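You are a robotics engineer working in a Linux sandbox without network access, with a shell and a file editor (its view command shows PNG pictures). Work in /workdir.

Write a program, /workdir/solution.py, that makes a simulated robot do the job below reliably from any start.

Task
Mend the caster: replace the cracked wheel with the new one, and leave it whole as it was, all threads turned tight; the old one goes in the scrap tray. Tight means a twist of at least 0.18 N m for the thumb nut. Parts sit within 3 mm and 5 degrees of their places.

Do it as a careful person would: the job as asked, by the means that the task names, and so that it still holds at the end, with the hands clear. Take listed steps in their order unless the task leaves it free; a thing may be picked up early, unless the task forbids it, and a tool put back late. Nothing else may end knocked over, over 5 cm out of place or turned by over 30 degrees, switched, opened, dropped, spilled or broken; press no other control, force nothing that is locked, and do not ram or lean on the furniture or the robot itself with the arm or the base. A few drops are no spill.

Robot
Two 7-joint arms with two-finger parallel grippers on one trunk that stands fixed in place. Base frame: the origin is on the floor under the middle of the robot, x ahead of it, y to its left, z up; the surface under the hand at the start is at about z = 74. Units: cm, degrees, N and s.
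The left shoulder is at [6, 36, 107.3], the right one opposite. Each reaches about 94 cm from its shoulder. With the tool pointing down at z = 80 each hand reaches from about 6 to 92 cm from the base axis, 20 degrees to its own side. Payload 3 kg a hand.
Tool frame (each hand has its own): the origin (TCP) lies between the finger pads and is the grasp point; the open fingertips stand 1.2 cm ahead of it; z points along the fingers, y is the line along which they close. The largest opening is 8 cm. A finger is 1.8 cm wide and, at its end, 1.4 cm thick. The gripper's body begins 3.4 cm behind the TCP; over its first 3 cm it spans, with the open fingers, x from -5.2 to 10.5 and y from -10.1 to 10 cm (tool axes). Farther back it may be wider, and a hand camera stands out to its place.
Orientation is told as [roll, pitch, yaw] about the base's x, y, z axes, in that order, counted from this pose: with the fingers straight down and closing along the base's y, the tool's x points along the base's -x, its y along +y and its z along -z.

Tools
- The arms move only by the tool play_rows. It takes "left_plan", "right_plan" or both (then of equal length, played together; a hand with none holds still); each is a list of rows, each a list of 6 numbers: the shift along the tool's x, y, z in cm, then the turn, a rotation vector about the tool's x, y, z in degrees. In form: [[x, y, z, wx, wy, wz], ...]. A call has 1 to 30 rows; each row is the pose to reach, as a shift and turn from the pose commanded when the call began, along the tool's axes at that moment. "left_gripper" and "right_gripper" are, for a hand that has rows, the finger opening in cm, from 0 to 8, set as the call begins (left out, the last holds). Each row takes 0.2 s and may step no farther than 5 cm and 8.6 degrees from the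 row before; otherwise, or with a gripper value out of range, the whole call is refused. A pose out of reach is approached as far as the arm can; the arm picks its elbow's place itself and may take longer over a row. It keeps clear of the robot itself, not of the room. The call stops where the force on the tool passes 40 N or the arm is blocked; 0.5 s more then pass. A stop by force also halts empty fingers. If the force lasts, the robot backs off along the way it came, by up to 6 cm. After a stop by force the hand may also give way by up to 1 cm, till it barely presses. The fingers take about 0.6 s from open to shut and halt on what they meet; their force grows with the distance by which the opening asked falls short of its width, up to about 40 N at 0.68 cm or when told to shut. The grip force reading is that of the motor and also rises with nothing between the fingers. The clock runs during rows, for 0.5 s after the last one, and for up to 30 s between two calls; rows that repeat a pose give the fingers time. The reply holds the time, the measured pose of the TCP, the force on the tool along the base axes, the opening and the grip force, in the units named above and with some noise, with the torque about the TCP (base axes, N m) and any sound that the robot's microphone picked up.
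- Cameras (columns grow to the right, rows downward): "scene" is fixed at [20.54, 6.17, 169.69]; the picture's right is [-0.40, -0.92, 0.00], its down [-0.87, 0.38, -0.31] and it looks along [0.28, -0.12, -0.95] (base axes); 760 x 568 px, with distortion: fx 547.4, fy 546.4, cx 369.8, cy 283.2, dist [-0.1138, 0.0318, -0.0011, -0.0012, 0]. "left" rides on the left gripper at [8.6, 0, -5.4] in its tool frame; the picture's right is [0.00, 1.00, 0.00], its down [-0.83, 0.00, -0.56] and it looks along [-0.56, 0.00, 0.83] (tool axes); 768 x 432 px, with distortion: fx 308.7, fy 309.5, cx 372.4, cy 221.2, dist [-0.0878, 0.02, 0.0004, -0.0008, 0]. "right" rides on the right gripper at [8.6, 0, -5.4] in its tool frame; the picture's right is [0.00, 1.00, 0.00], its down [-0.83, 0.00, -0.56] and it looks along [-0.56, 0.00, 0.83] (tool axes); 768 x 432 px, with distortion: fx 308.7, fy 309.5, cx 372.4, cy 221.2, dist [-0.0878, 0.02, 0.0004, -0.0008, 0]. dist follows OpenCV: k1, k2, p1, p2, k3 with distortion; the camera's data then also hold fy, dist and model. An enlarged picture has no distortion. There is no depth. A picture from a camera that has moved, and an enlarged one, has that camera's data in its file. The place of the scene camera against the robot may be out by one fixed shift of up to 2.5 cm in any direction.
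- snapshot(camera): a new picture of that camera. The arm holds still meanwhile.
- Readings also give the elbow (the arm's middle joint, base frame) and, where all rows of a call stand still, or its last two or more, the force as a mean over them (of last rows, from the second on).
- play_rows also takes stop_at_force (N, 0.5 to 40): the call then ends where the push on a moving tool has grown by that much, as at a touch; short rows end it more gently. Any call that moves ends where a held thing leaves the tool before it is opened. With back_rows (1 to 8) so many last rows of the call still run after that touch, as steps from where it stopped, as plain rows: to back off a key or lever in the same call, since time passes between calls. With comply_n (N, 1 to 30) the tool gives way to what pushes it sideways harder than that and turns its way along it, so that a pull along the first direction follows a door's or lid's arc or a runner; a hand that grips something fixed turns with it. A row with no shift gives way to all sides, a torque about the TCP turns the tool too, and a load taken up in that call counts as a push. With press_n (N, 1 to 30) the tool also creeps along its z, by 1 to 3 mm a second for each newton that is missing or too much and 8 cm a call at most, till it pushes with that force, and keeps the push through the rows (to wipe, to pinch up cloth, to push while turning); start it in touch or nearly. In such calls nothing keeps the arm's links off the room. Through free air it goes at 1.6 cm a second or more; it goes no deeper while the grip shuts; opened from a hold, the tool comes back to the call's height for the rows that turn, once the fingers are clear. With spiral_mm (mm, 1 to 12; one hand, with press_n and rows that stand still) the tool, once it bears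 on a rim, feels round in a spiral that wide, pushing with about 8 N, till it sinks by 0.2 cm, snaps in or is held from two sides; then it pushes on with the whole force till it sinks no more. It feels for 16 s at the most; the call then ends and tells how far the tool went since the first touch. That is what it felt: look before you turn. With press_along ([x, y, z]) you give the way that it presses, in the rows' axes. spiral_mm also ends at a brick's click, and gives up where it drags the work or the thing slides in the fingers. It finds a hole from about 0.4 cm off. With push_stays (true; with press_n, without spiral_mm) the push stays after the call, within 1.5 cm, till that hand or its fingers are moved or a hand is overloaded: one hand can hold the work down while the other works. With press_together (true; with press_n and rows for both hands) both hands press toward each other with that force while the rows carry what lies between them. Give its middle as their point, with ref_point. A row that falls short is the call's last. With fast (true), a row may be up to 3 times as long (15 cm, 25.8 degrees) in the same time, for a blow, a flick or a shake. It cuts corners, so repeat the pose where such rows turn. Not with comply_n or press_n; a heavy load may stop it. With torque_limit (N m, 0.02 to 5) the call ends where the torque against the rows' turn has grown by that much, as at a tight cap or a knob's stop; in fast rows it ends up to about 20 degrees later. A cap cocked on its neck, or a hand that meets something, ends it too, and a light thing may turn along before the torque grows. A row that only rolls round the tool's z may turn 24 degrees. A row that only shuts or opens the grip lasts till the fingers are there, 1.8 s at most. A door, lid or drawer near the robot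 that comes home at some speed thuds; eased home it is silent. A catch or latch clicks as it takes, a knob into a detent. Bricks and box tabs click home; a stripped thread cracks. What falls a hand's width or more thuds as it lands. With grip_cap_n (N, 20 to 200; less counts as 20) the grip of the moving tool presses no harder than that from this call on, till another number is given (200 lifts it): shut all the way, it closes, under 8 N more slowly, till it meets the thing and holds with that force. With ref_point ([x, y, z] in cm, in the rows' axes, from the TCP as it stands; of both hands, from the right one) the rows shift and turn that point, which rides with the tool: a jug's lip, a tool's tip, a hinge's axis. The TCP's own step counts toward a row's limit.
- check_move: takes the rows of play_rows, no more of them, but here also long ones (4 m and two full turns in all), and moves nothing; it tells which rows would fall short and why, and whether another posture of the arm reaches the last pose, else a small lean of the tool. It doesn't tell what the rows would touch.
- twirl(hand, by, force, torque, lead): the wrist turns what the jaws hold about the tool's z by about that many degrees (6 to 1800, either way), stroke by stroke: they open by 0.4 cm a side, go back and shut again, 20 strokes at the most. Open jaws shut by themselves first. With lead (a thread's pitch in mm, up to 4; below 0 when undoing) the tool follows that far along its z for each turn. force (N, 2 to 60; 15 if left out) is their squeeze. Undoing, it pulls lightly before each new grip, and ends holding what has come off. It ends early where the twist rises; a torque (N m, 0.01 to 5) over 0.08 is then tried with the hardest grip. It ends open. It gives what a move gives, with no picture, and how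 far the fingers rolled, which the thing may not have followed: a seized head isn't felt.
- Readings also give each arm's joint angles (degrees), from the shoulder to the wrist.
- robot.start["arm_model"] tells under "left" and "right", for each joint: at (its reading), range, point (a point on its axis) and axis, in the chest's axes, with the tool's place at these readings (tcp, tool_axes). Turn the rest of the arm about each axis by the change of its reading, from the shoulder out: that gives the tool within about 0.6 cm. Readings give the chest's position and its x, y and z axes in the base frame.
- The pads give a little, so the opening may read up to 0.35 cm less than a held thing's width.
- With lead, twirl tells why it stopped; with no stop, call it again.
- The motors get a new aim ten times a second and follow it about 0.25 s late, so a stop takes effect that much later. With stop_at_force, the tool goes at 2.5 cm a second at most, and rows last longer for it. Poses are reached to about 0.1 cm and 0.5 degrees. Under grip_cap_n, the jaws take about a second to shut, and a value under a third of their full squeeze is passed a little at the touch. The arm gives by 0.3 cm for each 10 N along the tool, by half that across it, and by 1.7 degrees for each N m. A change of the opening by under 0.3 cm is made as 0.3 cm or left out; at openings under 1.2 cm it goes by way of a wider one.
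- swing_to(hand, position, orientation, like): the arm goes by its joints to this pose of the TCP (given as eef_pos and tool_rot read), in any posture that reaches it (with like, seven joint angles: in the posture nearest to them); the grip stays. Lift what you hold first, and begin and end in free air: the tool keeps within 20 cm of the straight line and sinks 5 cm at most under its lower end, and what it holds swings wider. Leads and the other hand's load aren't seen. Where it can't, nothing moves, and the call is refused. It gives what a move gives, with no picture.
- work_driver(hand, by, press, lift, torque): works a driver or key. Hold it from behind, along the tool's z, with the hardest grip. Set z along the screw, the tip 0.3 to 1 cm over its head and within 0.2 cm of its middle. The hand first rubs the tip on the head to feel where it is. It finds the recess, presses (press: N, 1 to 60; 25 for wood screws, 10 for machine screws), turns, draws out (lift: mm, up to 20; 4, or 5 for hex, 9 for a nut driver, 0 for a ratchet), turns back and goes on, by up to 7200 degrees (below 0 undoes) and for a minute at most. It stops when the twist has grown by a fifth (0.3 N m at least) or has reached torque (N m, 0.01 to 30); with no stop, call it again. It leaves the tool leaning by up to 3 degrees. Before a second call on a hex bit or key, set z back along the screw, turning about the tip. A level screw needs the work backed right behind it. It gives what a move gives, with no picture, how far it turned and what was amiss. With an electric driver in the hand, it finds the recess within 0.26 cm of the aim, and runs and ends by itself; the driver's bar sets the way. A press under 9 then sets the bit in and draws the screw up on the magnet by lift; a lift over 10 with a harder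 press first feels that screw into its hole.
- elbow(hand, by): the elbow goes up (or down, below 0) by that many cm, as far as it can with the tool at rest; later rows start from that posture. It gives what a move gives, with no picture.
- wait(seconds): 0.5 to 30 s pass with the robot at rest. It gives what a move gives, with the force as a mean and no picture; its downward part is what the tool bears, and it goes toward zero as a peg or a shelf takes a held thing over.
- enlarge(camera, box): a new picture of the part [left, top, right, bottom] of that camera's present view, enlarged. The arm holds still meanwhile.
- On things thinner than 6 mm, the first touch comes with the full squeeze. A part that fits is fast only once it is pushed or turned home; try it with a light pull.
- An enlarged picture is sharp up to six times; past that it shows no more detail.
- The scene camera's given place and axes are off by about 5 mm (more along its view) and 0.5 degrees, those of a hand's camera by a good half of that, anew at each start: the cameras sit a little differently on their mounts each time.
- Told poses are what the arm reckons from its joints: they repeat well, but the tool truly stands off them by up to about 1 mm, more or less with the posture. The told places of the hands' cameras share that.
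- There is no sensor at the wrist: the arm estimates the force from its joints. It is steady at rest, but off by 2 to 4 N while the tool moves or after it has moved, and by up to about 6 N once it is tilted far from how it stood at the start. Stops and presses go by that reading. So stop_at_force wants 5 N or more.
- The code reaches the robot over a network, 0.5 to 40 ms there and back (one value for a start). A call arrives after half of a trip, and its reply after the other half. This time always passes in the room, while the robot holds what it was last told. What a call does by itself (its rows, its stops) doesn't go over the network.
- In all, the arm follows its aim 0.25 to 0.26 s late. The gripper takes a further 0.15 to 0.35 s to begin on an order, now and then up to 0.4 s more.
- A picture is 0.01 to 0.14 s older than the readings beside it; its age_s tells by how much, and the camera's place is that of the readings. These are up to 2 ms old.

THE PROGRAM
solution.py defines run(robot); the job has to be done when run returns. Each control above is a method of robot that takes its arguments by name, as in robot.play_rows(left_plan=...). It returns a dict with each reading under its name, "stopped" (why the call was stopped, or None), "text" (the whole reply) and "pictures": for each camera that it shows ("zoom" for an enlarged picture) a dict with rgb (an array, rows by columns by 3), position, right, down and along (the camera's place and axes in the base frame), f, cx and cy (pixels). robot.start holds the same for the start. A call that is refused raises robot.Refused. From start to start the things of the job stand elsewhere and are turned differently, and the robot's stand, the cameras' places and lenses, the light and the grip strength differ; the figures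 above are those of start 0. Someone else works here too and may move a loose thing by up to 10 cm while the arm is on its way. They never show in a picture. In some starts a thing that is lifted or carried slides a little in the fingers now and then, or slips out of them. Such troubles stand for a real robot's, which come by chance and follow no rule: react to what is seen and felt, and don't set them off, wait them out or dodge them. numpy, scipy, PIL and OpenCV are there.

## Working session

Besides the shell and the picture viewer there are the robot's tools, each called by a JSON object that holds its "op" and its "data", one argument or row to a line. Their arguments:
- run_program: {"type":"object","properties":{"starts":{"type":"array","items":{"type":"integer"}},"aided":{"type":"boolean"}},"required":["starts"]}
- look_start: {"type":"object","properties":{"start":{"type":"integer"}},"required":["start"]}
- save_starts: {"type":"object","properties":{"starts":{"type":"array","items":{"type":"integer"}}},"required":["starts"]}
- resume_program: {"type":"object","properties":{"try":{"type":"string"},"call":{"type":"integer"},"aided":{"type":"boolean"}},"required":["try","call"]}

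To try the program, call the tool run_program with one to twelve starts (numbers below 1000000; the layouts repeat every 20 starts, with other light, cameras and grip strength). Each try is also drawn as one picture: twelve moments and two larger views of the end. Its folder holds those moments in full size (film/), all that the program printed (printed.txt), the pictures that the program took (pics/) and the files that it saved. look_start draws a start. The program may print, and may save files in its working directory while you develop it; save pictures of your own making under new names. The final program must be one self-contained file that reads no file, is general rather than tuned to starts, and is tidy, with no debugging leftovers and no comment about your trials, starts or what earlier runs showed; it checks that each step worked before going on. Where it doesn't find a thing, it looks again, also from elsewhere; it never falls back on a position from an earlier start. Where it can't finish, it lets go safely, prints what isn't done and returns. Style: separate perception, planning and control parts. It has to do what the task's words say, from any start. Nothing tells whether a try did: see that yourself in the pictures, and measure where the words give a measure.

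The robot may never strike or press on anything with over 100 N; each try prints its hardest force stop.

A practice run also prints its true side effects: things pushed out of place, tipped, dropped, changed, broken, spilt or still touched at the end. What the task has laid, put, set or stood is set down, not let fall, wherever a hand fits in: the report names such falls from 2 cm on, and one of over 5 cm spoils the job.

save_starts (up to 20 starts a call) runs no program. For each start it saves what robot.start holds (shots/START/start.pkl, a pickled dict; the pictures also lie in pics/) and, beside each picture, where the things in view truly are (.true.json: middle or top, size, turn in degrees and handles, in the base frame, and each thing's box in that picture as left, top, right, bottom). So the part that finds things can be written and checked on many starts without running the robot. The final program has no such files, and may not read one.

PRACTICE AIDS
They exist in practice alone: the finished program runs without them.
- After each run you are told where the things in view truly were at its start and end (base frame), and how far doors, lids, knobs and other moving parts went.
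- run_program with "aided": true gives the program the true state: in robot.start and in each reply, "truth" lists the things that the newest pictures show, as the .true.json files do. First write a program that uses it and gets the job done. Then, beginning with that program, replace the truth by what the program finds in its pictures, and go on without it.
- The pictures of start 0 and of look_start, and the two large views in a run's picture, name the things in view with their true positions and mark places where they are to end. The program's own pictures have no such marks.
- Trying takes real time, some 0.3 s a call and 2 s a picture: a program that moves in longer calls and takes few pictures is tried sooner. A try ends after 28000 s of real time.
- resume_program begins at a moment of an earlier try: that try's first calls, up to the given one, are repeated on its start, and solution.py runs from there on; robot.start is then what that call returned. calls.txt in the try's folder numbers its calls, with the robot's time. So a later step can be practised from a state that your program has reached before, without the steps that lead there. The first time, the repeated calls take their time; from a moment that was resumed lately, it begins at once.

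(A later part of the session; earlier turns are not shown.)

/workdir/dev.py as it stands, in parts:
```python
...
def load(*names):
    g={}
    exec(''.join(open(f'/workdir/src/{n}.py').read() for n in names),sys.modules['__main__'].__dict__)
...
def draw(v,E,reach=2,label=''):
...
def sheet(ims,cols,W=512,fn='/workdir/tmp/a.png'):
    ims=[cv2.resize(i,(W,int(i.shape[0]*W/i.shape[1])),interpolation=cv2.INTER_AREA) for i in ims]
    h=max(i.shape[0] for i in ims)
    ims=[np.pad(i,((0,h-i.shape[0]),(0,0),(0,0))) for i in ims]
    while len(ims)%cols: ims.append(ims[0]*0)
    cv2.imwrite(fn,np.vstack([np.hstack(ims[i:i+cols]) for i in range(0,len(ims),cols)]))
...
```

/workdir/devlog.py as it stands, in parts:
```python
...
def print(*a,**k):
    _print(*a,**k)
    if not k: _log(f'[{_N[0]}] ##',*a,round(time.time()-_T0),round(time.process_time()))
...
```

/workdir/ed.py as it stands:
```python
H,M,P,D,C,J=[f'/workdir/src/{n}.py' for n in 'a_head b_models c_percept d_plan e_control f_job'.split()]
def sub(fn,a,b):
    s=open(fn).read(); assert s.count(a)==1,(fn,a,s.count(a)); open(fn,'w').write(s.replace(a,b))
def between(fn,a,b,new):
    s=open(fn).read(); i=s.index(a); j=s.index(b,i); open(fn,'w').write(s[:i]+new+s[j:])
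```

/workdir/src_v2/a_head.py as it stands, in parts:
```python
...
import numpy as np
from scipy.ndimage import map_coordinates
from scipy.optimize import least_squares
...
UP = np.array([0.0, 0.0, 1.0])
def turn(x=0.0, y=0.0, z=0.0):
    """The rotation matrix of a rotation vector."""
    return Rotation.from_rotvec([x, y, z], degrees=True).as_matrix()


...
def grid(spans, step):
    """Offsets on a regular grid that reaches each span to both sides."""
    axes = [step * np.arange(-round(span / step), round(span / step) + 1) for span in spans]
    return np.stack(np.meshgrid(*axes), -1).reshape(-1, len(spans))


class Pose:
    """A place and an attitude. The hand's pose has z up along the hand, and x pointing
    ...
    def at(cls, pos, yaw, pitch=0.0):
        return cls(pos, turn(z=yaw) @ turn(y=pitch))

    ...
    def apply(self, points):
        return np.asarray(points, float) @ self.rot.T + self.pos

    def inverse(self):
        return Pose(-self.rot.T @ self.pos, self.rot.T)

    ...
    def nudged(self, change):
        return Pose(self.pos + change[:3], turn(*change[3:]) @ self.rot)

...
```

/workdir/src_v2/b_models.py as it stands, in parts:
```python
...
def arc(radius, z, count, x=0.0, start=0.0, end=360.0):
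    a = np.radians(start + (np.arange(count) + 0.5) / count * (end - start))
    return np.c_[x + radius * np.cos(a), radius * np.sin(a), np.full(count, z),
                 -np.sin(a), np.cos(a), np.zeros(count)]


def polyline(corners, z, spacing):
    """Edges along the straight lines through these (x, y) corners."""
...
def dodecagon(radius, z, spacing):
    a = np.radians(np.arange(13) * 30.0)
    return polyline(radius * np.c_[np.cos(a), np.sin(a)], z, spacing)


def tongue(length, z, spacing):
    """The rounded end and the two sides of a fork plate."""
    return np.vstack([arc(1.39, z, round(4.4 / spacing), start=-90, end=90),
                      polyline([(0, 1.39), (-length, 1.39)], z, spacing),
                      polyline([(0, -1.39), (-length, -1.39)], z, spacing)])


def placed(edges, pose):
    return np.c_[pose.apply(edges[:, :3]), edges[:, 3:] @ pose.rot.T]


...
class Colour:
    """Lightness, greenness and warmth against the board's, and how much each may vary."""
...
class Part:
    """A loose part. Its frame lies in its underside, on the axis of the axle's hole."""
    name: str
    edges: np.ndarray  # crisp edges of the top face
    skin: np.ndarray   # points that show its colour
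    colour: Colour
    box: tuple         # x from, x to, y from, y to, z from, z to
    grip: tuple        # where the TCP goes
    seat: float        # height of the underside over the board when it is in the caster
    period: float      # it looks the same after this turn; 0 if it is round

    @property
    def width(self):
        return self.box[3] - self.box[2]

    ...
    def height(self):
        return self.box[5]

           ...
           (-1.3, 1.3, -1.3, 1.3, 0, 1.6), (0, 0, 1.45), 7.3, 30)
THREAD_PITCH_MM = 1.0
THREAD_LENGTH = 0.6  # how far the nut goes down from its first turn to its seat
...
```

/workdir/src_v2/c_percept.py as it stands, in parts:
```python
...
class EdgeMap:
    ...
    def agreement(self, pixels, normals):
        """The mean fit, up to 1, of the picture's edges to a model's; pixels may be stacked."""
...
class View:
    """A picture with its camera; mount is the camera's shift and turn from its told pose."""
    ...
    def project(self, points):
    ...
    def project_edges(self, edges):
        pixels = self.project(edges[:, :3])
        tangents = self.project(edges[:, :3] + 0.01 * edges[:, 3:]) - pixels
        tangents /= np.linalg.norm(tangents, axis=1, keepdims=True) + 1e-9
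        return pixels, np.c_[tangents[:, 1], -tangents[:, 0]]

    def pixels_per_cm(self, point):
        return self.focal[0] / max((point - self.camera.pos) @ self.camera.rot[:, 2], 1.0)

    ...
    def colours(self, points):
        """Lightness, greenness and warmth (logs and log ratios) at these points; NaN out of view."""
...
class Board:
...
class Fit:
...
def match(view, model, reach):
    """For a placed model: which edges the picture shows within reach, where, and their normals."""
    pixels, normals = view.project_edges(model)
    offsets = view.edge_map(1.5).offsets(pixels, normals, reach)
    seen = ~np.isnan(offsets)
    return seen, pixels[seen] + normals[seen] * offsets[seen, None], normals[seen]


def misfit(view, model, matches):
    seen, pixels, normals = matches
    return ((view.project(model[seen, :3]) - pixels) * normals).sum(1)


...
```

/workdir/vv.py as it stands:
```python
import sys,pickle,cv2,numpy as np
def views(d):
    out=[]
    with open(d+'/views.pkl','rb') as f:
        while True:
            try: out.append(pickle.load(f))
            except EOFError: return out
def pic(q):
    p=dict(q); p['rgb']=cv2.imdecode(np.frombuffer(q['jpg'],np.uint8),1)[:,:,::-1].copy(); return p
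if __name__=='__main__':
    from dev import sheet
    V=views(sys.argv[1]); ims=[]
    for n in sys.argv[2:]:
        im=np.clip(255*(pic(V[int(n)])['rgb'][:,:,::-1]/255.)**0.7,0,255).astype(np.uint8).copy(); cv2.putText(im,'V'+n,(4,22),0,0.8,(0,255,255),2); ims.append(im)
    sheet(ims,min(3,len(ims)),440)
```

```bash
cd /workdir && cat > sets.py <<'EOF'
import pickle,glob
from vv import pic
def sets():
    out=[]
    for f in sorted(glob.glob('/workdir/runs/*/set.pkl')):
        o,ov,tr=pickle.load(open(f,'rb'))
        for name,t,point,qs in o: out.append((f.split('/')[-2][:3],name,t,point,qs,ov))
    return out
EOF
cat > tmp/s.py <<'EOF'
import sys; sys.path.insert(0,'/workdir')
from sets import *; from dev import *
S=sets(); ims=[]
for i,(r,name,t,point,qs,ov) in enumerate(S): print(i,r,name,t['centre'],t['tilt'],len(qs))
for i in map(int,sys.argv[1:]):
    for k in range(6):
        q=S[i][4][min(k,len(S[i][4])-1)]
        im=np.clip(255*(pic(q)['rgb'][:,:,::-1]/255.)**0.7,0,255).astype(np.uint8); w=im.shape[1]; h=im.shape[0]
        ims.append(im[:,(w-h)//2:(w+h)//2].copy())
sheet(ims,6,260)
EOF
python3 tmp/s.py 0 3 4 15 16
```

```text
0 027 cracked wheel [50.2, 8.0, 77.5] 53 6
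1 027 new wheel [65.6, -0.3, 75.8] 0 4
2 027 side plate [63.9, -24.0, 75.3] 0 3
3 027 thumb nut [51.4, -28.1, 75.7] 180 4
4 028 cracked wheel [57.3, -22.0, 77.1] 90 6
5 028 new wheel [45.8, -28.7, 75.8] 0 4
6 028 side plate [47.0, -23.7, 75.3] 0 4
7 028 thumb nut [54.4, -24.6, 75.7] 0 4
8 029 cracked wheel [44.7, -18.1, 75.8] 0 6
9 029 new wheel [60.5, -20.3, 75.8] 180 4
10 029 side plate [54.7, -21.2, 75.3] 180 4
11 029 thumb nut [54.6, -24.7, 75.7] 0 4
12 030 cracked wheel [49.3, -17.4, 75.8] 180 6
13 030 new wheel [57.7, -22.3, 77.1] 90 4
14 030 side plate [48.7, -24.9, 75.3] 0 4
15 030 thumb nut [54.2, -20.1, 75.7] 0 4
16 031 cracked wheel [62.7, -18.4, 76.6] 151 6
17 031 new wheel [60.0, -20.5, 76.9] 132 4
18 031 side plate [57.3, -24.3, 76.0] 147 4
19 031 thumb nut [54.5, -24.6, 75.7] 0 4
```

View /workdir/tmp/a.png

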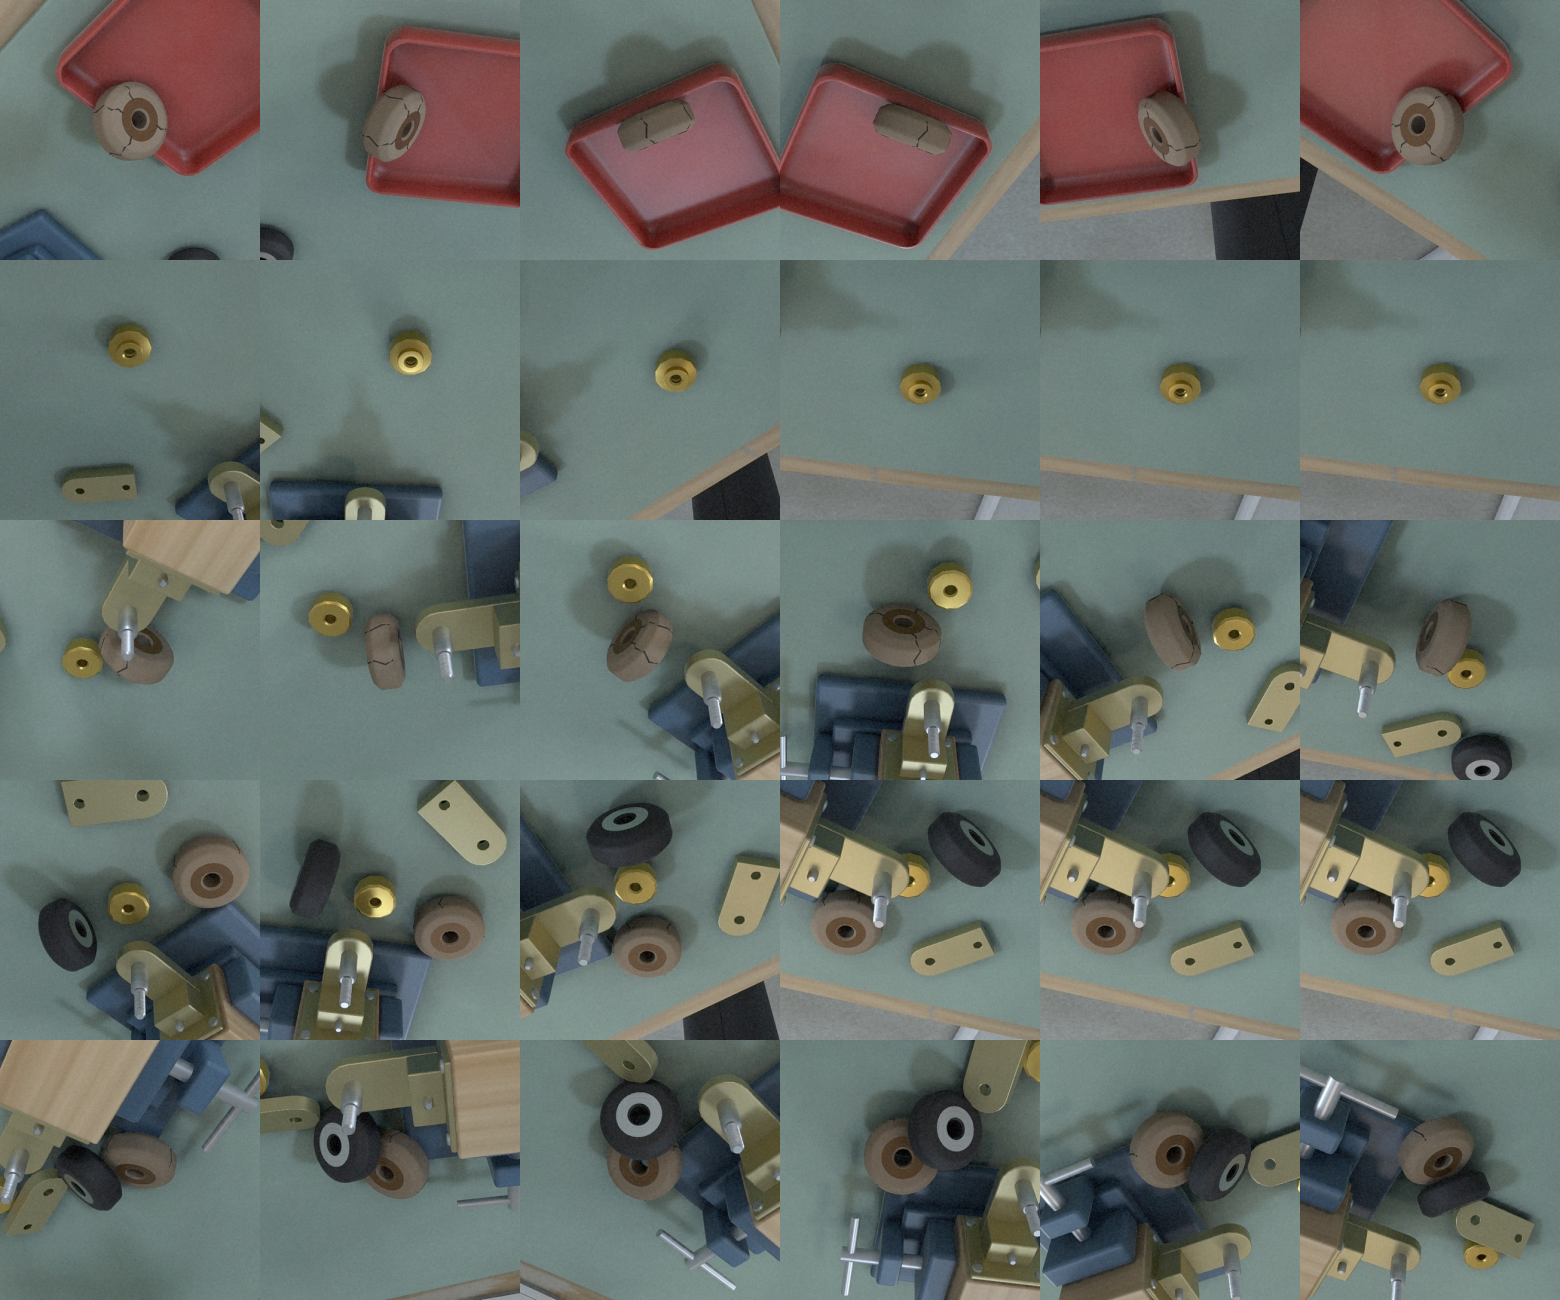

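```bash
cd /workdir && cat > tmp/edit.py <<'EOF'
import sys; sys.path.insert(0,'/workdir')
from ed import *
sub(M,'''    edges: np.ndarray  # crisp edges of the top face
''','''    edges: np.ndarray  # crisp edges of the top face
    under: np.ndarray  # those of the underside; None if it is like the top
    hull: np.ndarray   # points that span its outline from any side
''')
between(M,'HUB = ','THREAD_PITCH_MM','''def rings(count, *rims):
    """Points on circles, each given by its radius and height."""
    return np.vstack([arc(radius, z, count, start=-180 / count, end=360 - 180 / count)[:, :3] for radius, z in rims])


WHEEL = dict(edges=np.vstack([arc(1.3, 1.9, 48), arc(0.65, 1.9, 24)]), under=None,
             hull=rings(24, (1.6, 0), (2.25, 0.45), (2.25, 1.45), (1.6, 1.9)), skin=rings(24, (1.7, 1.75)),
             box=(-2.25, 2.25, -2.25, 2.25, 0, 1.9), grip=(0, 0, 1.4), seat=4.4, period=0)
NEW_WHEEL = Part("new wheel", colour=Colour((-1.3, -0.1, 0.05), (0.45, 0.1, 0.16)), **WHEEL)
OLD_WHEEL = Part("cracked wheel", colour=Colour((-0.4, -0.11, 0.55), (0.5, 0.07, 0.18)), **WHEEL)
PLATE = Part("side plate",
             edges=np.vstack([tongue(4.35, 0.9, 0.2), polyline([(-4.35, -1.39), (-4.35, 1.39)], 0.9, 0.2),
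                              arc(0.355, 0.9, 16), arc(0.3, 0.9, 16, x=-3.6)]), under=None,
             hull=np.vstack([rings(24, (1.39, 0), (1.39, 0.9)), list(product([-4.35], [-1.39, 1.39], [0, 0.9]))]),
             skin=rings(24, (0.9, 0.9)) - (1.8, 0, 0), colour=Colour((-0.1, 0.03, 0.55), (0.7, 0.06, 0.22)),
             box=(-4.35, 1.39, -1.39, 1.39, 0, 0.9), grip=(-1.5, 0, 1.4), seat=6.4, period=360)
NUT = Part("thumb nut",
           edges=np.vstack([dodecagon(1.2, 1.6, 0.2), dodecagon(1.35, 1.49, 0.2),
                            dodecagon(0.438, 1.6, 0.11), dodecagon(0.334, 1.495, 0.09)]),
           under=np.vstack([arc(0.76, 0, 36), arc(0.438, 0, 24), arc(0.334, 0.105, 24)]),
           hull=rings(12, (0.8, 0), (1.35, 0.6), (1.35, 1.49), (1.2, 1.6)),
           skin=rings(24, (0.8, 1.6)), colour=Colour((-0.3, 0.2, 1.15), (0.8, 0.12, 0.4)),
           box=(-1.3, 1.3, -1.3, 1.3, 0, 1.6), grip=(0, 0, 1.45), seat=7.3, period=30)
''')
open('/workdir/tmp/tum.py','w').write('''
def edges_seen(view, part, pose):
    """The part's edges that face the camera in this pose: its outline and those of one face."""
    corners = part.hull[cv2.convexHull(view.project(pose.apply(part.hull)).astype(np.float32), returnPoints=False)[:, 0]]
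    spans = np.roll(corners, -1, axis=0) - corners
    ends = np.cumsum(np.linalg.norm(np.diff(view.project(pose.apply(np.vstack([corners, corners[:1]]))), axis=0), axis=1))
    along = np.interp((np.arange(48) + 0.5) / 48 * ends[-1], np.r_[0, ends], np.arange(len(ends) + 1))
    side = along.astype(int)
    outline = np.c_[corners[side] + (along - side)[:, None] * spans[side], spans[side]]
    sight = pose.inverse().apply(view.camera.pos) - part.centre
    facing = sight[2] / np.linalg.norm(sight)
    if abs(facing) < 0.3:
        return outline
    under = placed(part.edges, Pose(part.height * UP, turn(x=180))) if part.under is None else part.under
    return np.vstack([outline, (part.edges if facing > 0 else under)[::2]])


def all_attitudes(part, step):
    """Attitudes about step apart that cover all the ways in which the part can lie."""
    spins = np.arange(0, max(part.period, 1), step if part.period > 90 else 90)
    return [turn(z=towards) @ turn(y=tilt) @ turn(z=spin)
            for tilt in np.arange(0, 91 if part.under is None else 181, step)
            for towards in np.linspace(0, 360, max(1, round(360 * np.sin(np.radians(tilt)) / step)), endpoint=False)
            for spin in spins]


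def search_views(views, part, centre, attitudes, span, step):
    """For each attitude the best pose within span of the centre, by all the views; the best come first."""
    offsets = grid([span] * 3, step)
    lookups = []
    for view in views:
        cell = step * view.pixels_per_cm(centre)
        shifts, index = np.unique(np.rint((view.project(centre + offsets) - view.project(centre)) / cell),
                                  axis=0, return_inverse=True)
        lookups.append((view, view.edge_map(0.55 * cell), shifts[:, None] * cell, index.ravel()))
    found = []
    for rot in attitudes:
        pose, scores = Pose(centre - rot @ part.centre, rot), 0
        for view, edge_map, shifts, index in lookups:
            pixels, normals = view.project_edges(placed(edges_seen(view, part, pose), pose))
            scores = scores + edge_map.agreement(pixels + shifts, normals)[index]
        found.append((scores.max(), Pose(pose.pos + offsets[scores.argmax()], rot)))
    return [pose for _, pose in sorted(found, key=lambda item: -item[0])]


def refine_views(views, part, pose):
    """Pull a part, free in all ways, onto the edges of several views."""
    for reach in (10, 7, 4, 3):
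        models = [placed(edges_seen(view, part, pose), pose) for view in views]
        matches = [match(view, model, reach) for view, model in zip(views, models)]
        middle = Pose(pose.apply(part.centre))

        def moved(change):
            return middle.nudged(change * (1, 1, 1, 20, 20, 20)) @ middle.inverse()

        change = least_squares(
            lambda c: np.concatenate([c] + [misfit(view, placed(model, moved(c)), found)
                                            for view, model, found in zip(views, models, matches)]),
            np.zeros(6), loss="soft_l1", f_scale=reach / 3, max_nfev=12).x
        pose = moved(change) @ pose
    supports = [match(view, placed(edges_seen(view, part, pose), pose), 2)[0].mean() for view in views]
    return Fit(pose, np.mean(sorted(supports)[-3:])), supports


def find_lumps(views, board, part, spot, count=3):
    """The points over a spot at which the views together show most of the part's colour."""
    x, y, z = np.meshgrid(*[np.arange(-8, 8.1, 0.5)] * 2, np.arange(-1, 10.1, 0.5))
    points = np.stack([x, y, z], -1) + (*spot[:2], board.z)
    likeness = np.mean([board.likeness(view.colours(points), part.colour) for view in views], axis=0) ** 2
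    merit = gaussian_filter(likeness, part.width / 2, mode="constant")
    lumps = []
    while len(lumps) < count and merit.max() > 0.02:
        lumps.append(points.reshape(-1, 3)[merit.argmax()]); print('   lump',lumps[-1],merit.max())
        merit[np.linalg.norm(points - lumps[-1], axis=-1) < 3.0] = 0
    return lumps
''')
EOF
python3 tmp/edit.py; sed -i 's/from scipy.ndimage import map_coordinates/from scipy.ndimage import gaussian_filter, map_coordinates/' src/a_head.py
cat > t7.py <<'EOF'
import sys,time; from sets import *; from dev import *
load('a_head','b_models','c_percept','d_plan'); exec(open('tmp/tum.py').read())
board=Board(Pose.at([59.25,-11.97,75.04],0.5),np.array([4.48,0.13,-0.17]))
PARTS={p.name:p for p in (NUT,PLATE,OLD_WHEEL,NEW_WHEEL)}
S=sets(); ims=[]
for i in map(int,sys.argv[1:]):
    r,name,t,point,qs,ov=S[i]; part=PARTS[name]; views=[View(pic(q),q['mount']) for q in qs]
    print(i,name,t['centre'],t['tilt']); t0=time.time()
    L=find_lumps(views,board,part,point); best=None
    for c in L[:1]:
        poses=search_views(views,part,c,all_attitudes(part,12),1.6,0.2); t1=time.time()
        fits=[refine_views(views,part,p) for p in poses[:6]]
        for f,s in fits[:6]: print('     ',f.pose.apply(part.centre)-t['centre'],round(f.pose.tilt),round(f.support,2),np.array(s))
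        best=max(fits,key=lambda f:np.mean(f[1]))[0]
    print('  time',round(t1-t0,1),round(time.time()-t1,1))
    for v in (views*2)[:4]:
        im=draw(v,placed(edges_seen(v,part,best.pose),best.pose)); c=v.project(best.pose.apply(part.centre)).astype(int); h=int(3.3*v.pixels_per_cm(best.pose.pos))
        ims.append(cv2.getRectSubPix(im,(2*h,2*h),(float(c[0]),float(c[1]))))
print(views[0].rgb.shape,views[0].pixels_per_cm(point))
sheet(ims,4,330)
EOF
python3 t7.py 0 3 4 13
```

```text
0 cracked wheel [50.2, 8.0, 77.5] 53
   lump [49.83  7.37 78.04] 0.2883256137902859
   lump [49.83  9.37 75.54] 0.17692706461909452
   lump [52.83  7.87 78.04] 0.08542312557254764
      [-0.03  0.    0.14] 55 0.75 [0.65 0.61 0.85 0.75 0.55 0.62]
      [-0.16 -0.02  0.15] 55 0.64 [0.55 0.57 0.67 0.62 0.52 0.63]
      [-0.11  0.07  0.1 ] 52 0.67 [0.61 0.54 0.73 0.62 0.63 0.65]
      [-0.04  0.07  0.11] 52 0.71 [0.68 0.6  0.75 0.71 0.57 0.61]
      [-0.15 -0.16  0.12] 62 0.55 [0.54 0.54 0.54 0.33 0.54 0.56]
      [-0.23 -0.08  0.07] 57 0.58 [0.57 0.46 0.4  0.33 0.56 0.62]
  time 1.1 0.7
3 thumb nut [51.4, -28.1, 75.7] 180
   lump [ 51.2  -28.15  76.04] 0.39515927162658915
   lump [ 52.7  -29.15  78.54] 0.07933138640205323
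   lump [ 50.2  -26.15  74.04] 0.05173068130501425
      [-0.09  0.05  0.19] 178 0.8 [0.74 0.84 0.79 0.77]
      [-0.09  0.07 -0.28] 5 0.7 [0.71 0.7  0.69 0.69]
      [-0.09  0.07 -0.28] 4 0.71 [0.72 0.69 0.7  0.68]
      [-0.09  0.05 -0.24] 7 0.62 [0.66 0.6  0.61 0.54]
      [-0.37  0.05  0.06] 105 0.58 [0.57 0.67 0.52 0.49]
      [-0.09  0.06  0.19] 178 0.81 [0.74 0.84 0.79 0.8 ]
  time 1.3 0.5
4 cracked wheel [57.3, -22.0, 77.1] 90
   lump [ 57.26 -21.92  78.04] 0.2568123737192105
   lump [ 56.76 -21.42  75.04] 0.10326871610190724
   lump [ 54.26 -21.92  77.54] 0.07701470684444475
      [-0.04  0.04  0.29] 90 0.66 [0.52 0.67 0.52 0.61 0.71 0.56]
      [-0.05 -0.01  0.27] 88 0.68 [0.44 0.69 0.52 0.67 0.68 0.5 ]
      [-0.06 -0.07  0.31] 86 0.65 [0.5  0.69 0.57 0.69 0.55 0.33]
      [0.01 0.02 0.3 ] 90 0.65 [0.46 0.71 0.55 0.58 0.65 0.42]
      [-0.03 -0.09  0.32] 84 0.66 [0.46 0.62 0.56 0.79 0.55 0.29]
      [-0.08 -0.06  0.31] 83 0.59 [0.35 0.4  0.67 0.6  0.51 0.42]
  time 1.1 0.7
13 new wheel [57.7, -22.3, 77.1] 90
   lump [ 56.93 -22.65  78.04] 0.29155720758626824
   lump [ 57.93 -20.65  76.04] 0.17577520151437862
   lump [ 55.93 -22.65  75.04] 0.1317095407328528
      [-0.17  0.05  0.23] 89 0.7 [0.75 0.71 0.63 0.5 ]
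      [-0.09  0.03  0.24] 88 0.71 [0.69 0.67 0.76 0.52]
      [-0.22  0.04  0.23] 89 0.69 [0.71 0.75 0.61 0.42]
      [-0.19  0.01  0.19] 88 0.63 [0.6  0.67 0.64 0.55]
      [ 0.06 -0.02  0.29] 81 0.48 [0.5  0.31 0.5  0.45]
      [-0.09  0.03  0.23] 88 0.7 [0.71 0.67 0.73 0.5 ]
  time 0.8 0.5
(435, 768, 3) 27.984685699773806
```

View /workdir/tmp/a.png

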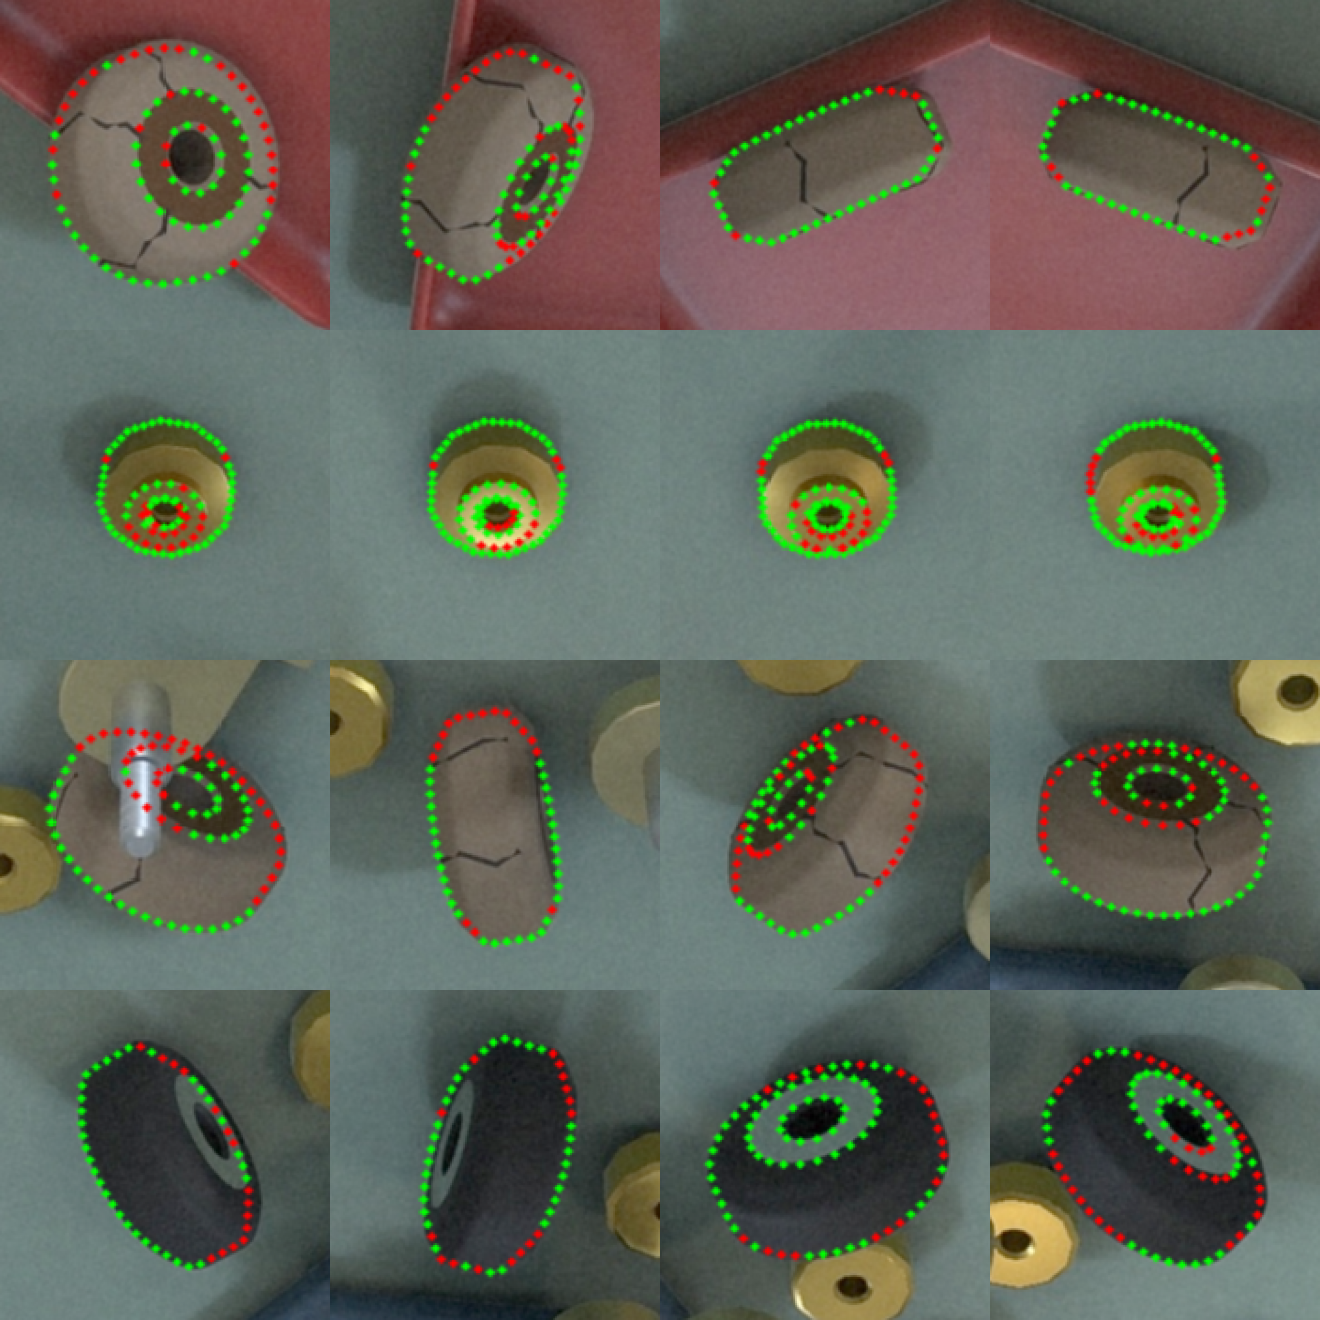

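```bash
cd /workdir && cat > t8.py <<'EOF'
import sys,time; from sets import *; from dev import *
from dataclasses import replace
load('a_head','b_models','c_percept','d_plan'); exec(open('tmp/tum.py').read().replace("print('   lump',lumps[-1],merit.max())",""))
board=Board(Pose.at([59.25,-11.97,75.04],0.5),np.array([4.48,0.13,-0.17]))
PARTS={p.name:p for p in (NUT,PLATE,OLD_WHEEL,NEW_WHEEL)}
S=sets(); D=[]
for i in (0,1,4,5,8,13):
    r,name,t,point,qs,ov=S[i]; part=PARTS[name]; views=[View(pic(q),q['mount']) for q in qs]
    c=find_lumps(views,board,part,point)[0]
    poses=search_views(views,part,c,all_attitudes(part,12),1.6,0.2)
    D.append((views,part,max([refine_views(views,part,p) for p in poses[:4]],key=lambda f:np.mean(f[1]))[0].pose))
def score(R,r,z):
    h=rings(24,(r,0),(R,z),(R,1.9-z),(r,1.9))
    return [np.mean(refine_views(v,replace(p,hull=h),pose)[1]) for v,p,pose in D]
for R in (2.25,2.3,2.35):
  for r in (1.7,1.85,2.0):
    for z in (0.45,0.6):
        s=score(R,r,z); print(R,r,z,np.array(s),round(np.mean(s),3))
EOF
python3 t8.py
```

```text
2.25 1.7 0.45 [0.7  0.73 0.64 0.74 0.67 0.72] 0.699
2.25 1.7 0.6 [0.59 0.65 0.56 0.64 0.56 0.62] 0.603
2.25 1.85 0.45 [0.72 0.73 0.73 0.74 0.67 0.81] 0.734
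2.25 1.85 0.6 [0.66 0.67 0.69 0.62 0.57 0.74] 0.658
2.25 2.0 0.45 [0.75 0.79 0.72 0.76 0.7  0.75] 0.745
2.25 2.0 0.6 [0.72 0.7  0.69 0.68 0.64 0.71] 0.69
2.3 1.7 0.45 [0.8  0.97 0.74 0.92 0.82 0.86] 0.852
2.3 1.7 0.6 [0.67 0.74 0.59 0.7  0.6  0.71] 0.668
2.3 1.85 0.45 [0.82 0.97 0.86 0.92 0.82 0.9 ] 0.88
2.3 1.85 0.6 [0.72 0.75 0.76 0.72 0.61 0.81] 0.727
2.3 2.0 0.45 [0.84 0.99 0.81 0.92 0.82 0.81] 0.865
2.3 2.0 0.6 [0.79 0.8  0.74 0.78 0.73 0.76] 0.767
2.35 1.7 0.45 [0.85 0.99 0.76 0.98 0.87 0.87] 0.885
2.35 1.7 0.6 [0.74 0.91 0.63 0.87 0.76 0.77] 0.779
2.35 1.85 0.45 [0.91 0.99 0.88 0.98 0.87 0.95] 0.931
2.35 1.85 0.6 [0.81 0.91 0.8  0.87 0.75 0.86] 0.832
2.35 2.0 0.45 [0.9  1.   0.81 0.98 0.88 0.84] 0.9
2.35 2.0 0.6 [0.82 0.96 0.79 0.92 0.8  0.79] 0.846
```

```bash
cd /workdir && sed -i 's/for R in (2.25,2.3,2.35)/for R in (2.3,2.33,2.36)/; s/for r in (1.7,1.85,2.0)/for r in (1.8,1.9)/; s/for z in (0.45,0.6)/for z in (0.3,0.38,0.45)/' t8.py && python3 t8.py; python3 -c "
from sets import *
for s in sets()[:4]: print(s[2])"
```

```text
2.3 1.8 0.3 [0.88 0.99 0.83 0.96 0.85 0.88] 0.9
2.3 1.8 0.38 [0.86 1.   0.86 0.96 0.85 0.9 ] 0.905
2.3 1.8 0.45 [0.81 0.97 0.83 0.92 0.82 0.87] 0.869
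2.3 1.9 0.3 [0.89 0.99 0.84 0.96 0.85 0.9 ] 0.905
2.3 1.9 0.38 [0.9  1.   0.88 0.96 0.85 0.92] 0.918
2.3 1.9 0.45 [0.82 0.97 0.87 0.92 0.82 0.91] 0.886
2.33 1.8 0.3 [0.85 0.98 0.8  0.94 0.81 0.89] 0.878
2.33 1.8 0.38 [0.9  1.   0.86 0.97 0.88 0.94] 0.924
2.33 1.8 0.45 [0.87 0.99 0.84 0.96 0.87 0.91] 0.908
2.33 1.9 0.3 [0.88 0.98 0.83 0.94 0.81 0.86] 0.884
2.33 1.9 0.38 [0.9  1.   0.87 0.97 0.88 0.95] 0.929
2.33 1.9 0.45 [0.91 0.99 0.87 0.96 0.87 0.96] 0.927
2.36 1.8 0.3 [0.83 0.87 0.79 0.82 0.74 0.81] 0.809
2.36 1.8 0.38 [0.9  1.   0.84 0.94 0.85 0.91] 0.904
2.36 1.8 0.45 [0.89 0.99 0.85 0.97 0.87 0.9 ] 0.913
2.36 1.9 0.3 [0.84 0.87 0.8  0.82 0.74 0.81] 0.812
2.36 1.9 0.38 [0.91 1.   0.86 0.94 0.85 0.9 ] 0.907
2.36 1.9 0.45 [0.93 0.99 0.87 0.97 0.87 0.95] 0.932
{'name': 'cracked wheel', 'centre': [50.2, 8.0, 77.5], 'size': [4.7, 4.5, 1.9], 'yaw': -124.0, 'tilt': 53, 'foot_top_z': [74.5, 80.4]}
{'name': 'new wheel', 'centre': [65.6, -0.3, 75.8], 'size': [4.7, 4.5, 1.9], 'yaw': -13.0, 'tilt': 0, 'foot_top_z': [74.9, 76.8]}
{'name': 'side plate', 'centre': [63.9, -24.0, 75.3], 'size': [5.7, 2.8, 0.9], 'yaw': -55.0, 'tilt': 0, 'foot_top_z': [74.9, 75.8]}
{'name': 'thumb nut', 'centre': [51.4, -28.1, 75.7], 'size': [2.7, 2.6, 1.6], 'yaw': 65.0, 'tilt': 180, 'foot_top_z': [74.9, 76.5]}
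```

```bash
cd /workdir && sed -i 's/rings(24, (1.6, 0), (2.25, 0.45), (2.25, 1.45), (1.6, 1.9))/rings(24, (1.9, 0), (2.33, 0.4), (2.33, 1.5), (1.9, 1.9))/' src/b_models.py && cat > t9.py <<'EOF'
import sys,time; from sets import *; from dev import *
load('a_head','b_models','c_percept','d_plan'); exec(open('tmp/tum.py').read().replace("print('   lump',lumps[-1],merit.max())","MER.append(merit.max())"))
board=Board(Pose.at([59.25,-11.97,75.04],0.5),np.array([4.48,0.13,-0.17]))
PARTS={p.name:p for p in (NUT,PLATE,OLD_WHEEL,NEW_WHEEL)}
S=sets(); ims=[]
for i in map(int,sys.argv[1:]):
    r,name,t,point,qs,ov=S[i]; part=PARTS[name]; views=[View(pic(q),q['mount']) for q in qs]
    print(i,name,t['centre'],t['tilt'],len(views)); MER=[]
    for c,m in zip(find_lumps(views,board,part,point),MER):
        t0=time.time()
        poses=search_views(views,part,c,all_attitudes(part,12),1.6,0.2)
        f,s=max([refine_views(views,part,p) for p in poses[:8]],key=lambda f:np.mean(f[1]))
        col=np.median([v.colours(f.pose.apply(part.skin)) for v in views],axis=(0,1))
        print('   lump',c-t['centre'],round(m,2),'fit',f.pose.apply(part.centre)-t['centre'],round(f.pose.tilt),round(f.support,2),np.array(s),'col',col-board.colour,np.round(board.likeness(col,part.colour),2),round(time.time()-t0),flush=True)
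EOF
(python3 t9.py 0 1 2 3 4 5 6 7 8 9 10 > tmp/o1 &  python3 t9.py 11 12 13 14 15 16 17 18 19 > tmp/o2; wait); cat tmp/o1 tmp/o2
```

```text
0 cracked wheel [50.2, 8.0, 77.5] 53 6
   lump [-0.37 -0.63  0.54] 0.29 fit [-0.1   0.05  0.12] 54 0.96 [0.96 0.96 0.92 0.83 0.86 0.95] col [-0.06 -0.12  0.43] 0.63 1
   lump [-0.37  1.37 -1.96] 0.18 fit [-0.1   0.05  0.12] 54 0.94 [0.93 0.95 0.94 0.83 0.9  0.94] col [-0.06 -0.12  0.43] 0.62 1
   lump [ 2.63 -0.13  0.54] 0.09 fit [ 0.72  0.15 -0.21] 58 0.46 [0.27 0.35 0.5  0.54 0.33 0.17] col [-0.24 -0.13  0.45] 0.79 1
1 new wheel [65.6, -0.3, 75.8] 0 4
   lump [ 0.64 -0.9   0.24] 0.16 fit [-0.11  0.06  0.25] 0 1.0 [1. 1. 1. 1.] col [-0.94 -0.14  0.02] 0.66 1
   lump [-2.36 -0.4   0.24] 0.09 fit [-0.13  0.06  0.23] 1 1.0 [1.   1.   0.99 1.  ] col [-0.94 -0.14  0.01] 0.64 1
   lump [-0.36  1.1  -1.76] 0.07 fit [-0.11  0.06  0.25] 0 1.0 [1. 1. 1. 1.] col [-0.94 -0.14  0.  ] 0.65 1
2 side plate [63.9, -24.0, 75.3] 0 3
   lump [-0.04 -0.14  0.24] 0.52 fit [-0.1   0.02  0.21] 1 0.96 [0.97 0.96 0.96] col [0.08 0.01 0.54] 0.92 14
   lump [-7.54  6.36  4.24] 0.33 fit [-8.14  7.29  3.66] 1 0.54 [0.53 0.46 0.63] col [nan nan nan] 0.0 15
   lump [ 1.46 -1.14  2.74] 0.32 fit [-0.1   0.02  0.21] 1 0.96 [0.97 0.96 0.96] col [0.08 0.01 0.54] 0.92 13
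3 thumb nut [51.4, -28.1, 75.7] 180 4
   lump [-0.2  -0.05  0.34] 0.4 fit [-0.09  0.06  0.19] 178 0.81 [0.74 0.84 0.79 0.8 ] col [-0.51  0.24  1.24] 0.9 3
   lump [ 1.3  -1.05  2.84] 0.08 fit [ 0.01 -0.33  0.78] 78 0.41 [0.35 0.52 0.35 0.25] col [-0.17  0.16  1.1 ] 0.93 2
   lump [-1.2   1.95 -1.66] 0.05 fit [-0.21  0.36  0.08] 111 0.58 [0.6  0.56 0.58 0.56] col [-0.52  0.23  1.25] 0.9 3
4 cracked wheel [57.3, -22.0, 77.1] 90 6
   lump [-0.04  0.08  0.94] 0.26 fit [-0.01  0.01  0.17] 90 0.99 [0.7  0.98 0.94 0.99 1.   0.67] col [-0.44 -0.09  0.42] 0.73 2
   lump [-0.54  0.58 -2.06] 0.1 fit [-0.01  0.01  0.16] 90 1.0 [0.7  1.   0.92 0.99 1.   0.71] col [-0.6  -0.08  0.48] 0.78 2
   lump [-3.04  0.08  0.44] 0.08 fit [-2.67 -1.45 -1.24] 74 0.36 [0.38 0.38 0.33 0.18 0.17 0.19] col [-0.46  0.01  0.5 ] 0.21 2
5 new wheel [45.8, -28.7, 75.8] 0 4
   lump [-0.14 -1.21 -0.26] 0.2 fit [-0.05  0.03  0.19] 0 0.99 [0.99 0.98 0.99 1.  ] col [-0.96 -0.14  0.03] 0.68 1
   lump [ 1.86 -0.21  1.74] 0.1 fit [-0.05  0.03  0.19] 0 0.98 [0.96 0.96 1.   0.99] col [-0.96 -0.14  0.02] 0.68 1
   lump [-0.64 -1.71  2.74] 0.09 fit [-0.02 -0.43  0.84] 4 0.46 [0.21 0.79 0.25 0.33] col [-0.87 -0.12  0.02] 0.61 1
6 side plate [47.0, -23.7, 75.3] 0 4
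   lump [0.03 0.05 0.24] 0.43 fit [-0.05  0.05  0.17] 0 0.94 [0.97 0.91 0.86 0.93] col [0.17 0.01 0.52] 0.88 17
   lump [-1.97  2.05 -0.76] 0.21 fit [-0.05  0.05  0.17] 0 0.94 [0.97 0.91 0.86 0.93] col [0.17 0.01 0.52] 0.88 16
   lump [ 1.03 -1.95  2.24] 0.19 fit [-0.05  0.05  0.17] 0 0.94 [0.97 0.91 0.86 0.93] col [0.17 0.01 0.52] 0.88 19
7 thumb nut [54.4, -24.6, 75.7] 0 4
   lump [-0.24 -0.16  0.34] 0.41 fit [-0.09  0.08  0.15] 0 0.83 [0.81 0.84 0.82 0.78] col [-0.05  0.19  1.17] 0.95 2
   lump [ 1.26 -1.16  2.84] 0.09 fit [ 0.01 -0.08  1.03] 40 0.49 [0.44 0.44 0.6  0.29] col [-0.04  0.14  0.93] 0.71 2
   lump [ 0.76  1.84 -1.66] 0.06 fit [-0.09  0.08  0.15] 0 0.83 [0.81 0.84 0.83 0.76] col [-0.05  0.19  1.16] 0.95 1
8 cracked wheel [44.7, -18.1, 75.8] 0 6
   lump [-1.33 -0.23  0.24] 0.29 fit [-0.09  0.04  0.18] 1 0.95 [0.8  1.   0.94 0.87 0.92 0.86] col [-0.15 -0.11  0.44] 0.74 1
   lump [ 1.67 -0.23  0.24] 0.17 fit [-0.09  0.04  0.18] 1 0.96 [0.87 1.   0.95 0.86 0.93 0.83] col [-0.15 -0.11  0.44] 0.74 1
   lump [-3.83 -1.73 -0.76] 0.16 fit [-4.09 -2.57 -0.89] 77 0.34 [0.33 0.33 0.35 0.11 0.2  0.07] col [ 0.02 -0.08  0.47] 0.58 1
9 new wheel [60.5, -20.3, 75.8] 180 4
   lump [-0.22 -1.05  0.24] 0.21 fit [-0.05  0.05  0.22] 0 0.98 [0.98 1.   0.98 0.93] col [-1.13 -0.15  0.01] 0.81 1
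   lump [-0.72  1.95  0.24] 0.12 fit [-0.05  0.05  0.22] 0 0.98 [0.98 0.99 0.98 0.94] col [-1.14 -0.15  0.01] 0.81 1
   lump [2.28 0.45 1.24] 0.1 fit [ 0.34 -0.17  0.32] 18 0.48 [0.38 0.37 0.55 0.52] col [-1.   -0.13  0.03] 0.77 1
10 side plate [54.7, -21.2, 75.3] 180 4
   lump [-0.02  0.19  0.24] 0.69 fit [-0.12  0.06  0.16] 1 0.94 [0.97 0.83 0.92 0.91] col [0.05 0.02 0.52] 0.95 19
   lump [ 0.48 -0.81  3.24] 0.37 fit [ 0.16 -0.26  1.24] 28 0.4 [0.31 0.43 0.47 0.25] col [0.03 0.02 0.55] 0.97 17
   lump [0.98 4.69 3.24] 0.32 fit [1.11 4.58 3.65] 1 0.61 [0.58 0.57 0.63 0.62] col [-0.11  0.02  0.65] 0.9 16
11 thumb nut [54.6, -24.7, 75.7] 0 4
   lump [0.17 0.21 0.34] 0.43 fit [-0.08  0.08  0.12] 1 0.82 [0.82 0.85 0.78 0.74] col [-0.17  0.19  1.14] 0.98 1
   lump [ 1.67 -0.79  2.84] 0.08 fit [-0.05  0.23  0.7 ] 141 0.56 [0.41 0.77 0.44 0.46] col [-0.28  0.2   1.16] 1.0 1
   lump [-1.83  1.21 -1.66] 0.08 fit [-0.08  0.08  0.12] 1 0.82 [0.82 0.86 0.79 0.75] col [-0.18  0.19  1.14] 0.98 1
12 cracked wheel [49.3, -17.4, 75.8] 180 6
   lump [-0.37 -0.18 -0.26] 0.24 fit [-0.09  0.1   0.19] 0 0.98 [0.96 0.99 0.99 0.92 0.98 0.85] col [-0.14 -0.11  0.45] 0.74 2
   lump [5.63 6.82 5.24] 0.12 fit [6.19 6.77 6.77] 69 0.31 [0.12 0.04 0.04 0.12 0.48 0.31] col [nan nan nan] 0.0 2
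   lump [-0.37 -0.18  2.74] 0.11 fit [-0.2   0.22  1.01] 22 0.37 [0.44 0.3  0.32 0.36 0.32 0.31] col [-0.17 -0.1   0.44] 0.74 2
13 new wheel [57.7, -22.3, 77.1] 90 4
   lump [-0.77 -0.35  0.94] 0.29 fit [-0.14  0.07  0.14] 90 0.98 [0.96 0.98 0.99 0.88] col [-1.23 -0.12  0.03] 0.96 1
   lump [ 0.23  1.65 -1.06] 0.18 fit [-0.14  0.07  0.15] 90 0.96 [0.98 0.94 0.98 0.93] col [-1.54 -0.08  0.01] 0.83 1
   lump [-1.77 -0.35 -2.06] 0.13 fit [-0.14  0.07  0.14] 90 0.96 [0.98 0.94 0.98 0.86] col [-1.54 -0.08  0.01] 0.82 1
14 side plate [48.7, -24.9, 75.3] 0 4
   lump [ 0.22 -0.17  0.24] 0.43 fit [-0.1   0.11  0.19] 0 0.97 [0.99 0.93 0.98 0.83] col [0.2  0.01 0.5 ] 0.82 20
   lump [-1.78  1.83 -0.76] 0.23 fit [-0.1   0.11  0.19] 0 0.97 [0.99 0.93 0.98 0.83] col [0.2  0.01 0.5 ] 0.82 17
   lump [ 1.22 -2.17  2.24] 0.19 fit [ 0.36 -0.37  0.2 ] 0 0.69 [0.63 0.7  0.69 0.67] col [0.2  0.01 0.51] 0.82 21
15 thumb nut [54.2, -20.1, 75.7] 0 4
   lump [-0.06 -0.39  0.84] 0.35 fit [-0.12  0.11  0.12] 0 0.8 [0.85 0.8  0.74 0.48] col [-0.06  0.19  1.18] 0.95 1
   lump [1.94 5.11 4.34] 0.13 fit [1.97 3.66 2.94] 107 0.35 [0.27 0.38 0.4  0.29] col [-0.51  0.06  0.37] 0.07 1
   lump [-0.06  1.61 -1.66] 0.1 fit [-0.11  0.11  0.11] 0 0.78 [0.84 0.8  0.71 0.46] col [-0.06  0.19  1.18] 0.95 2
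16 cracked wheel [62.7, -18.4, 76.6] 151 6
   lump [0.38 0.65 0.94] 0.23 fit [-0.11  0.01  0.19] 29 0.89 [0.87 0.73 0.68 0.71 0.83 0.98] col [-0.44 -0.1   0.47] 0.9 2
   lump [-4.62  6.65  4.44] 0.1 fit [-6.24  4.97  4.42] 40 0.44 [0.06 0.07 0.56 0.67 0.1  0.08] col [nan nan nan] 0.0 2
   lump [ 0.38  0.15 -2.06] 0.1 fit [-0.05  0.09  0.08] 35 0.68 [0.51 0.51 0.61 0.65 0.68 0.7 ] col [-0.43 -0.1   0.48] 0.91 1
17 new wheel [60.0, -20.5, 76.9] 132 4
   lump [0.39 0.24 1.14] 0.23 fit [-0.06  0.07  0.19] 48 0.9 [0.92 0.89 0.9  0.88] col [-1.31 -0.12  0.07] 0.96 1
   lump [-1.61  1.24 -0.86] 0.19 fit [-0.06  0.07  0.19] 48 0.9 [0.92 0.89 0.9  0.88] col [-1.31 -0.12  0.07] 0.96 1
   lump [ 0.39 -0.76 -1.86] 0.13 fit [-0.06  0.08  0.18] 48 0.9 [0.88 0.9  0.93 0.85] col [-1.32 -0.12  0.07] 0.97 1
18 side plate [57.3, -24.3, 76.0] 147 4
   lump [-0.26 -0.42  0.04] 0.74 fit [-0.05  0.09  0.17] 33 0.92 [0.88 0.94 0.92 0.88] col [-0.18  0.03  0.5 ] 0.97 16
   lump [ 0.24  2.58 -0.46] 0.39 fit [0.05 0.66 0.13] 34 0.53 [0.53 0.57 0.46 0.5 ] col [-0.23  0.03  0.5 ] 0.95 19
   lump [-1.76  7.08  2.54] 0.32 fit [-1.47  7.68  2.97] 1 0.61 [0.5  0.59 0.62 0.62] col [-0.09  0.02  0.66] 0.88 16
19 thumb nut [54.5, -24.6, 75.7] 0 4
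   lump [-0.18  0.01  0.34] 0.42 fit [-0.05  0.05  0.14] 1 0.75 [0.79 0.81 0.66 0.65] col [0.01 0.19 1.16] 0.92 2
   lump [ 1.32 -0.99  2.84] 0.11 fit [ 0.06 -0.24  1.19] 73 0.5 [0.33 0.54 0.62 0.23] col [0.03 0.16 1.06] 0.85 2
   lump [1.82 8.01 5.34] 0.07 fit [1.04 6.2  3.92] 38 0.53 [0.48 0.69 0.42 0.18] col [-0.12 -0.02  0.2 ] 0.01 2
```

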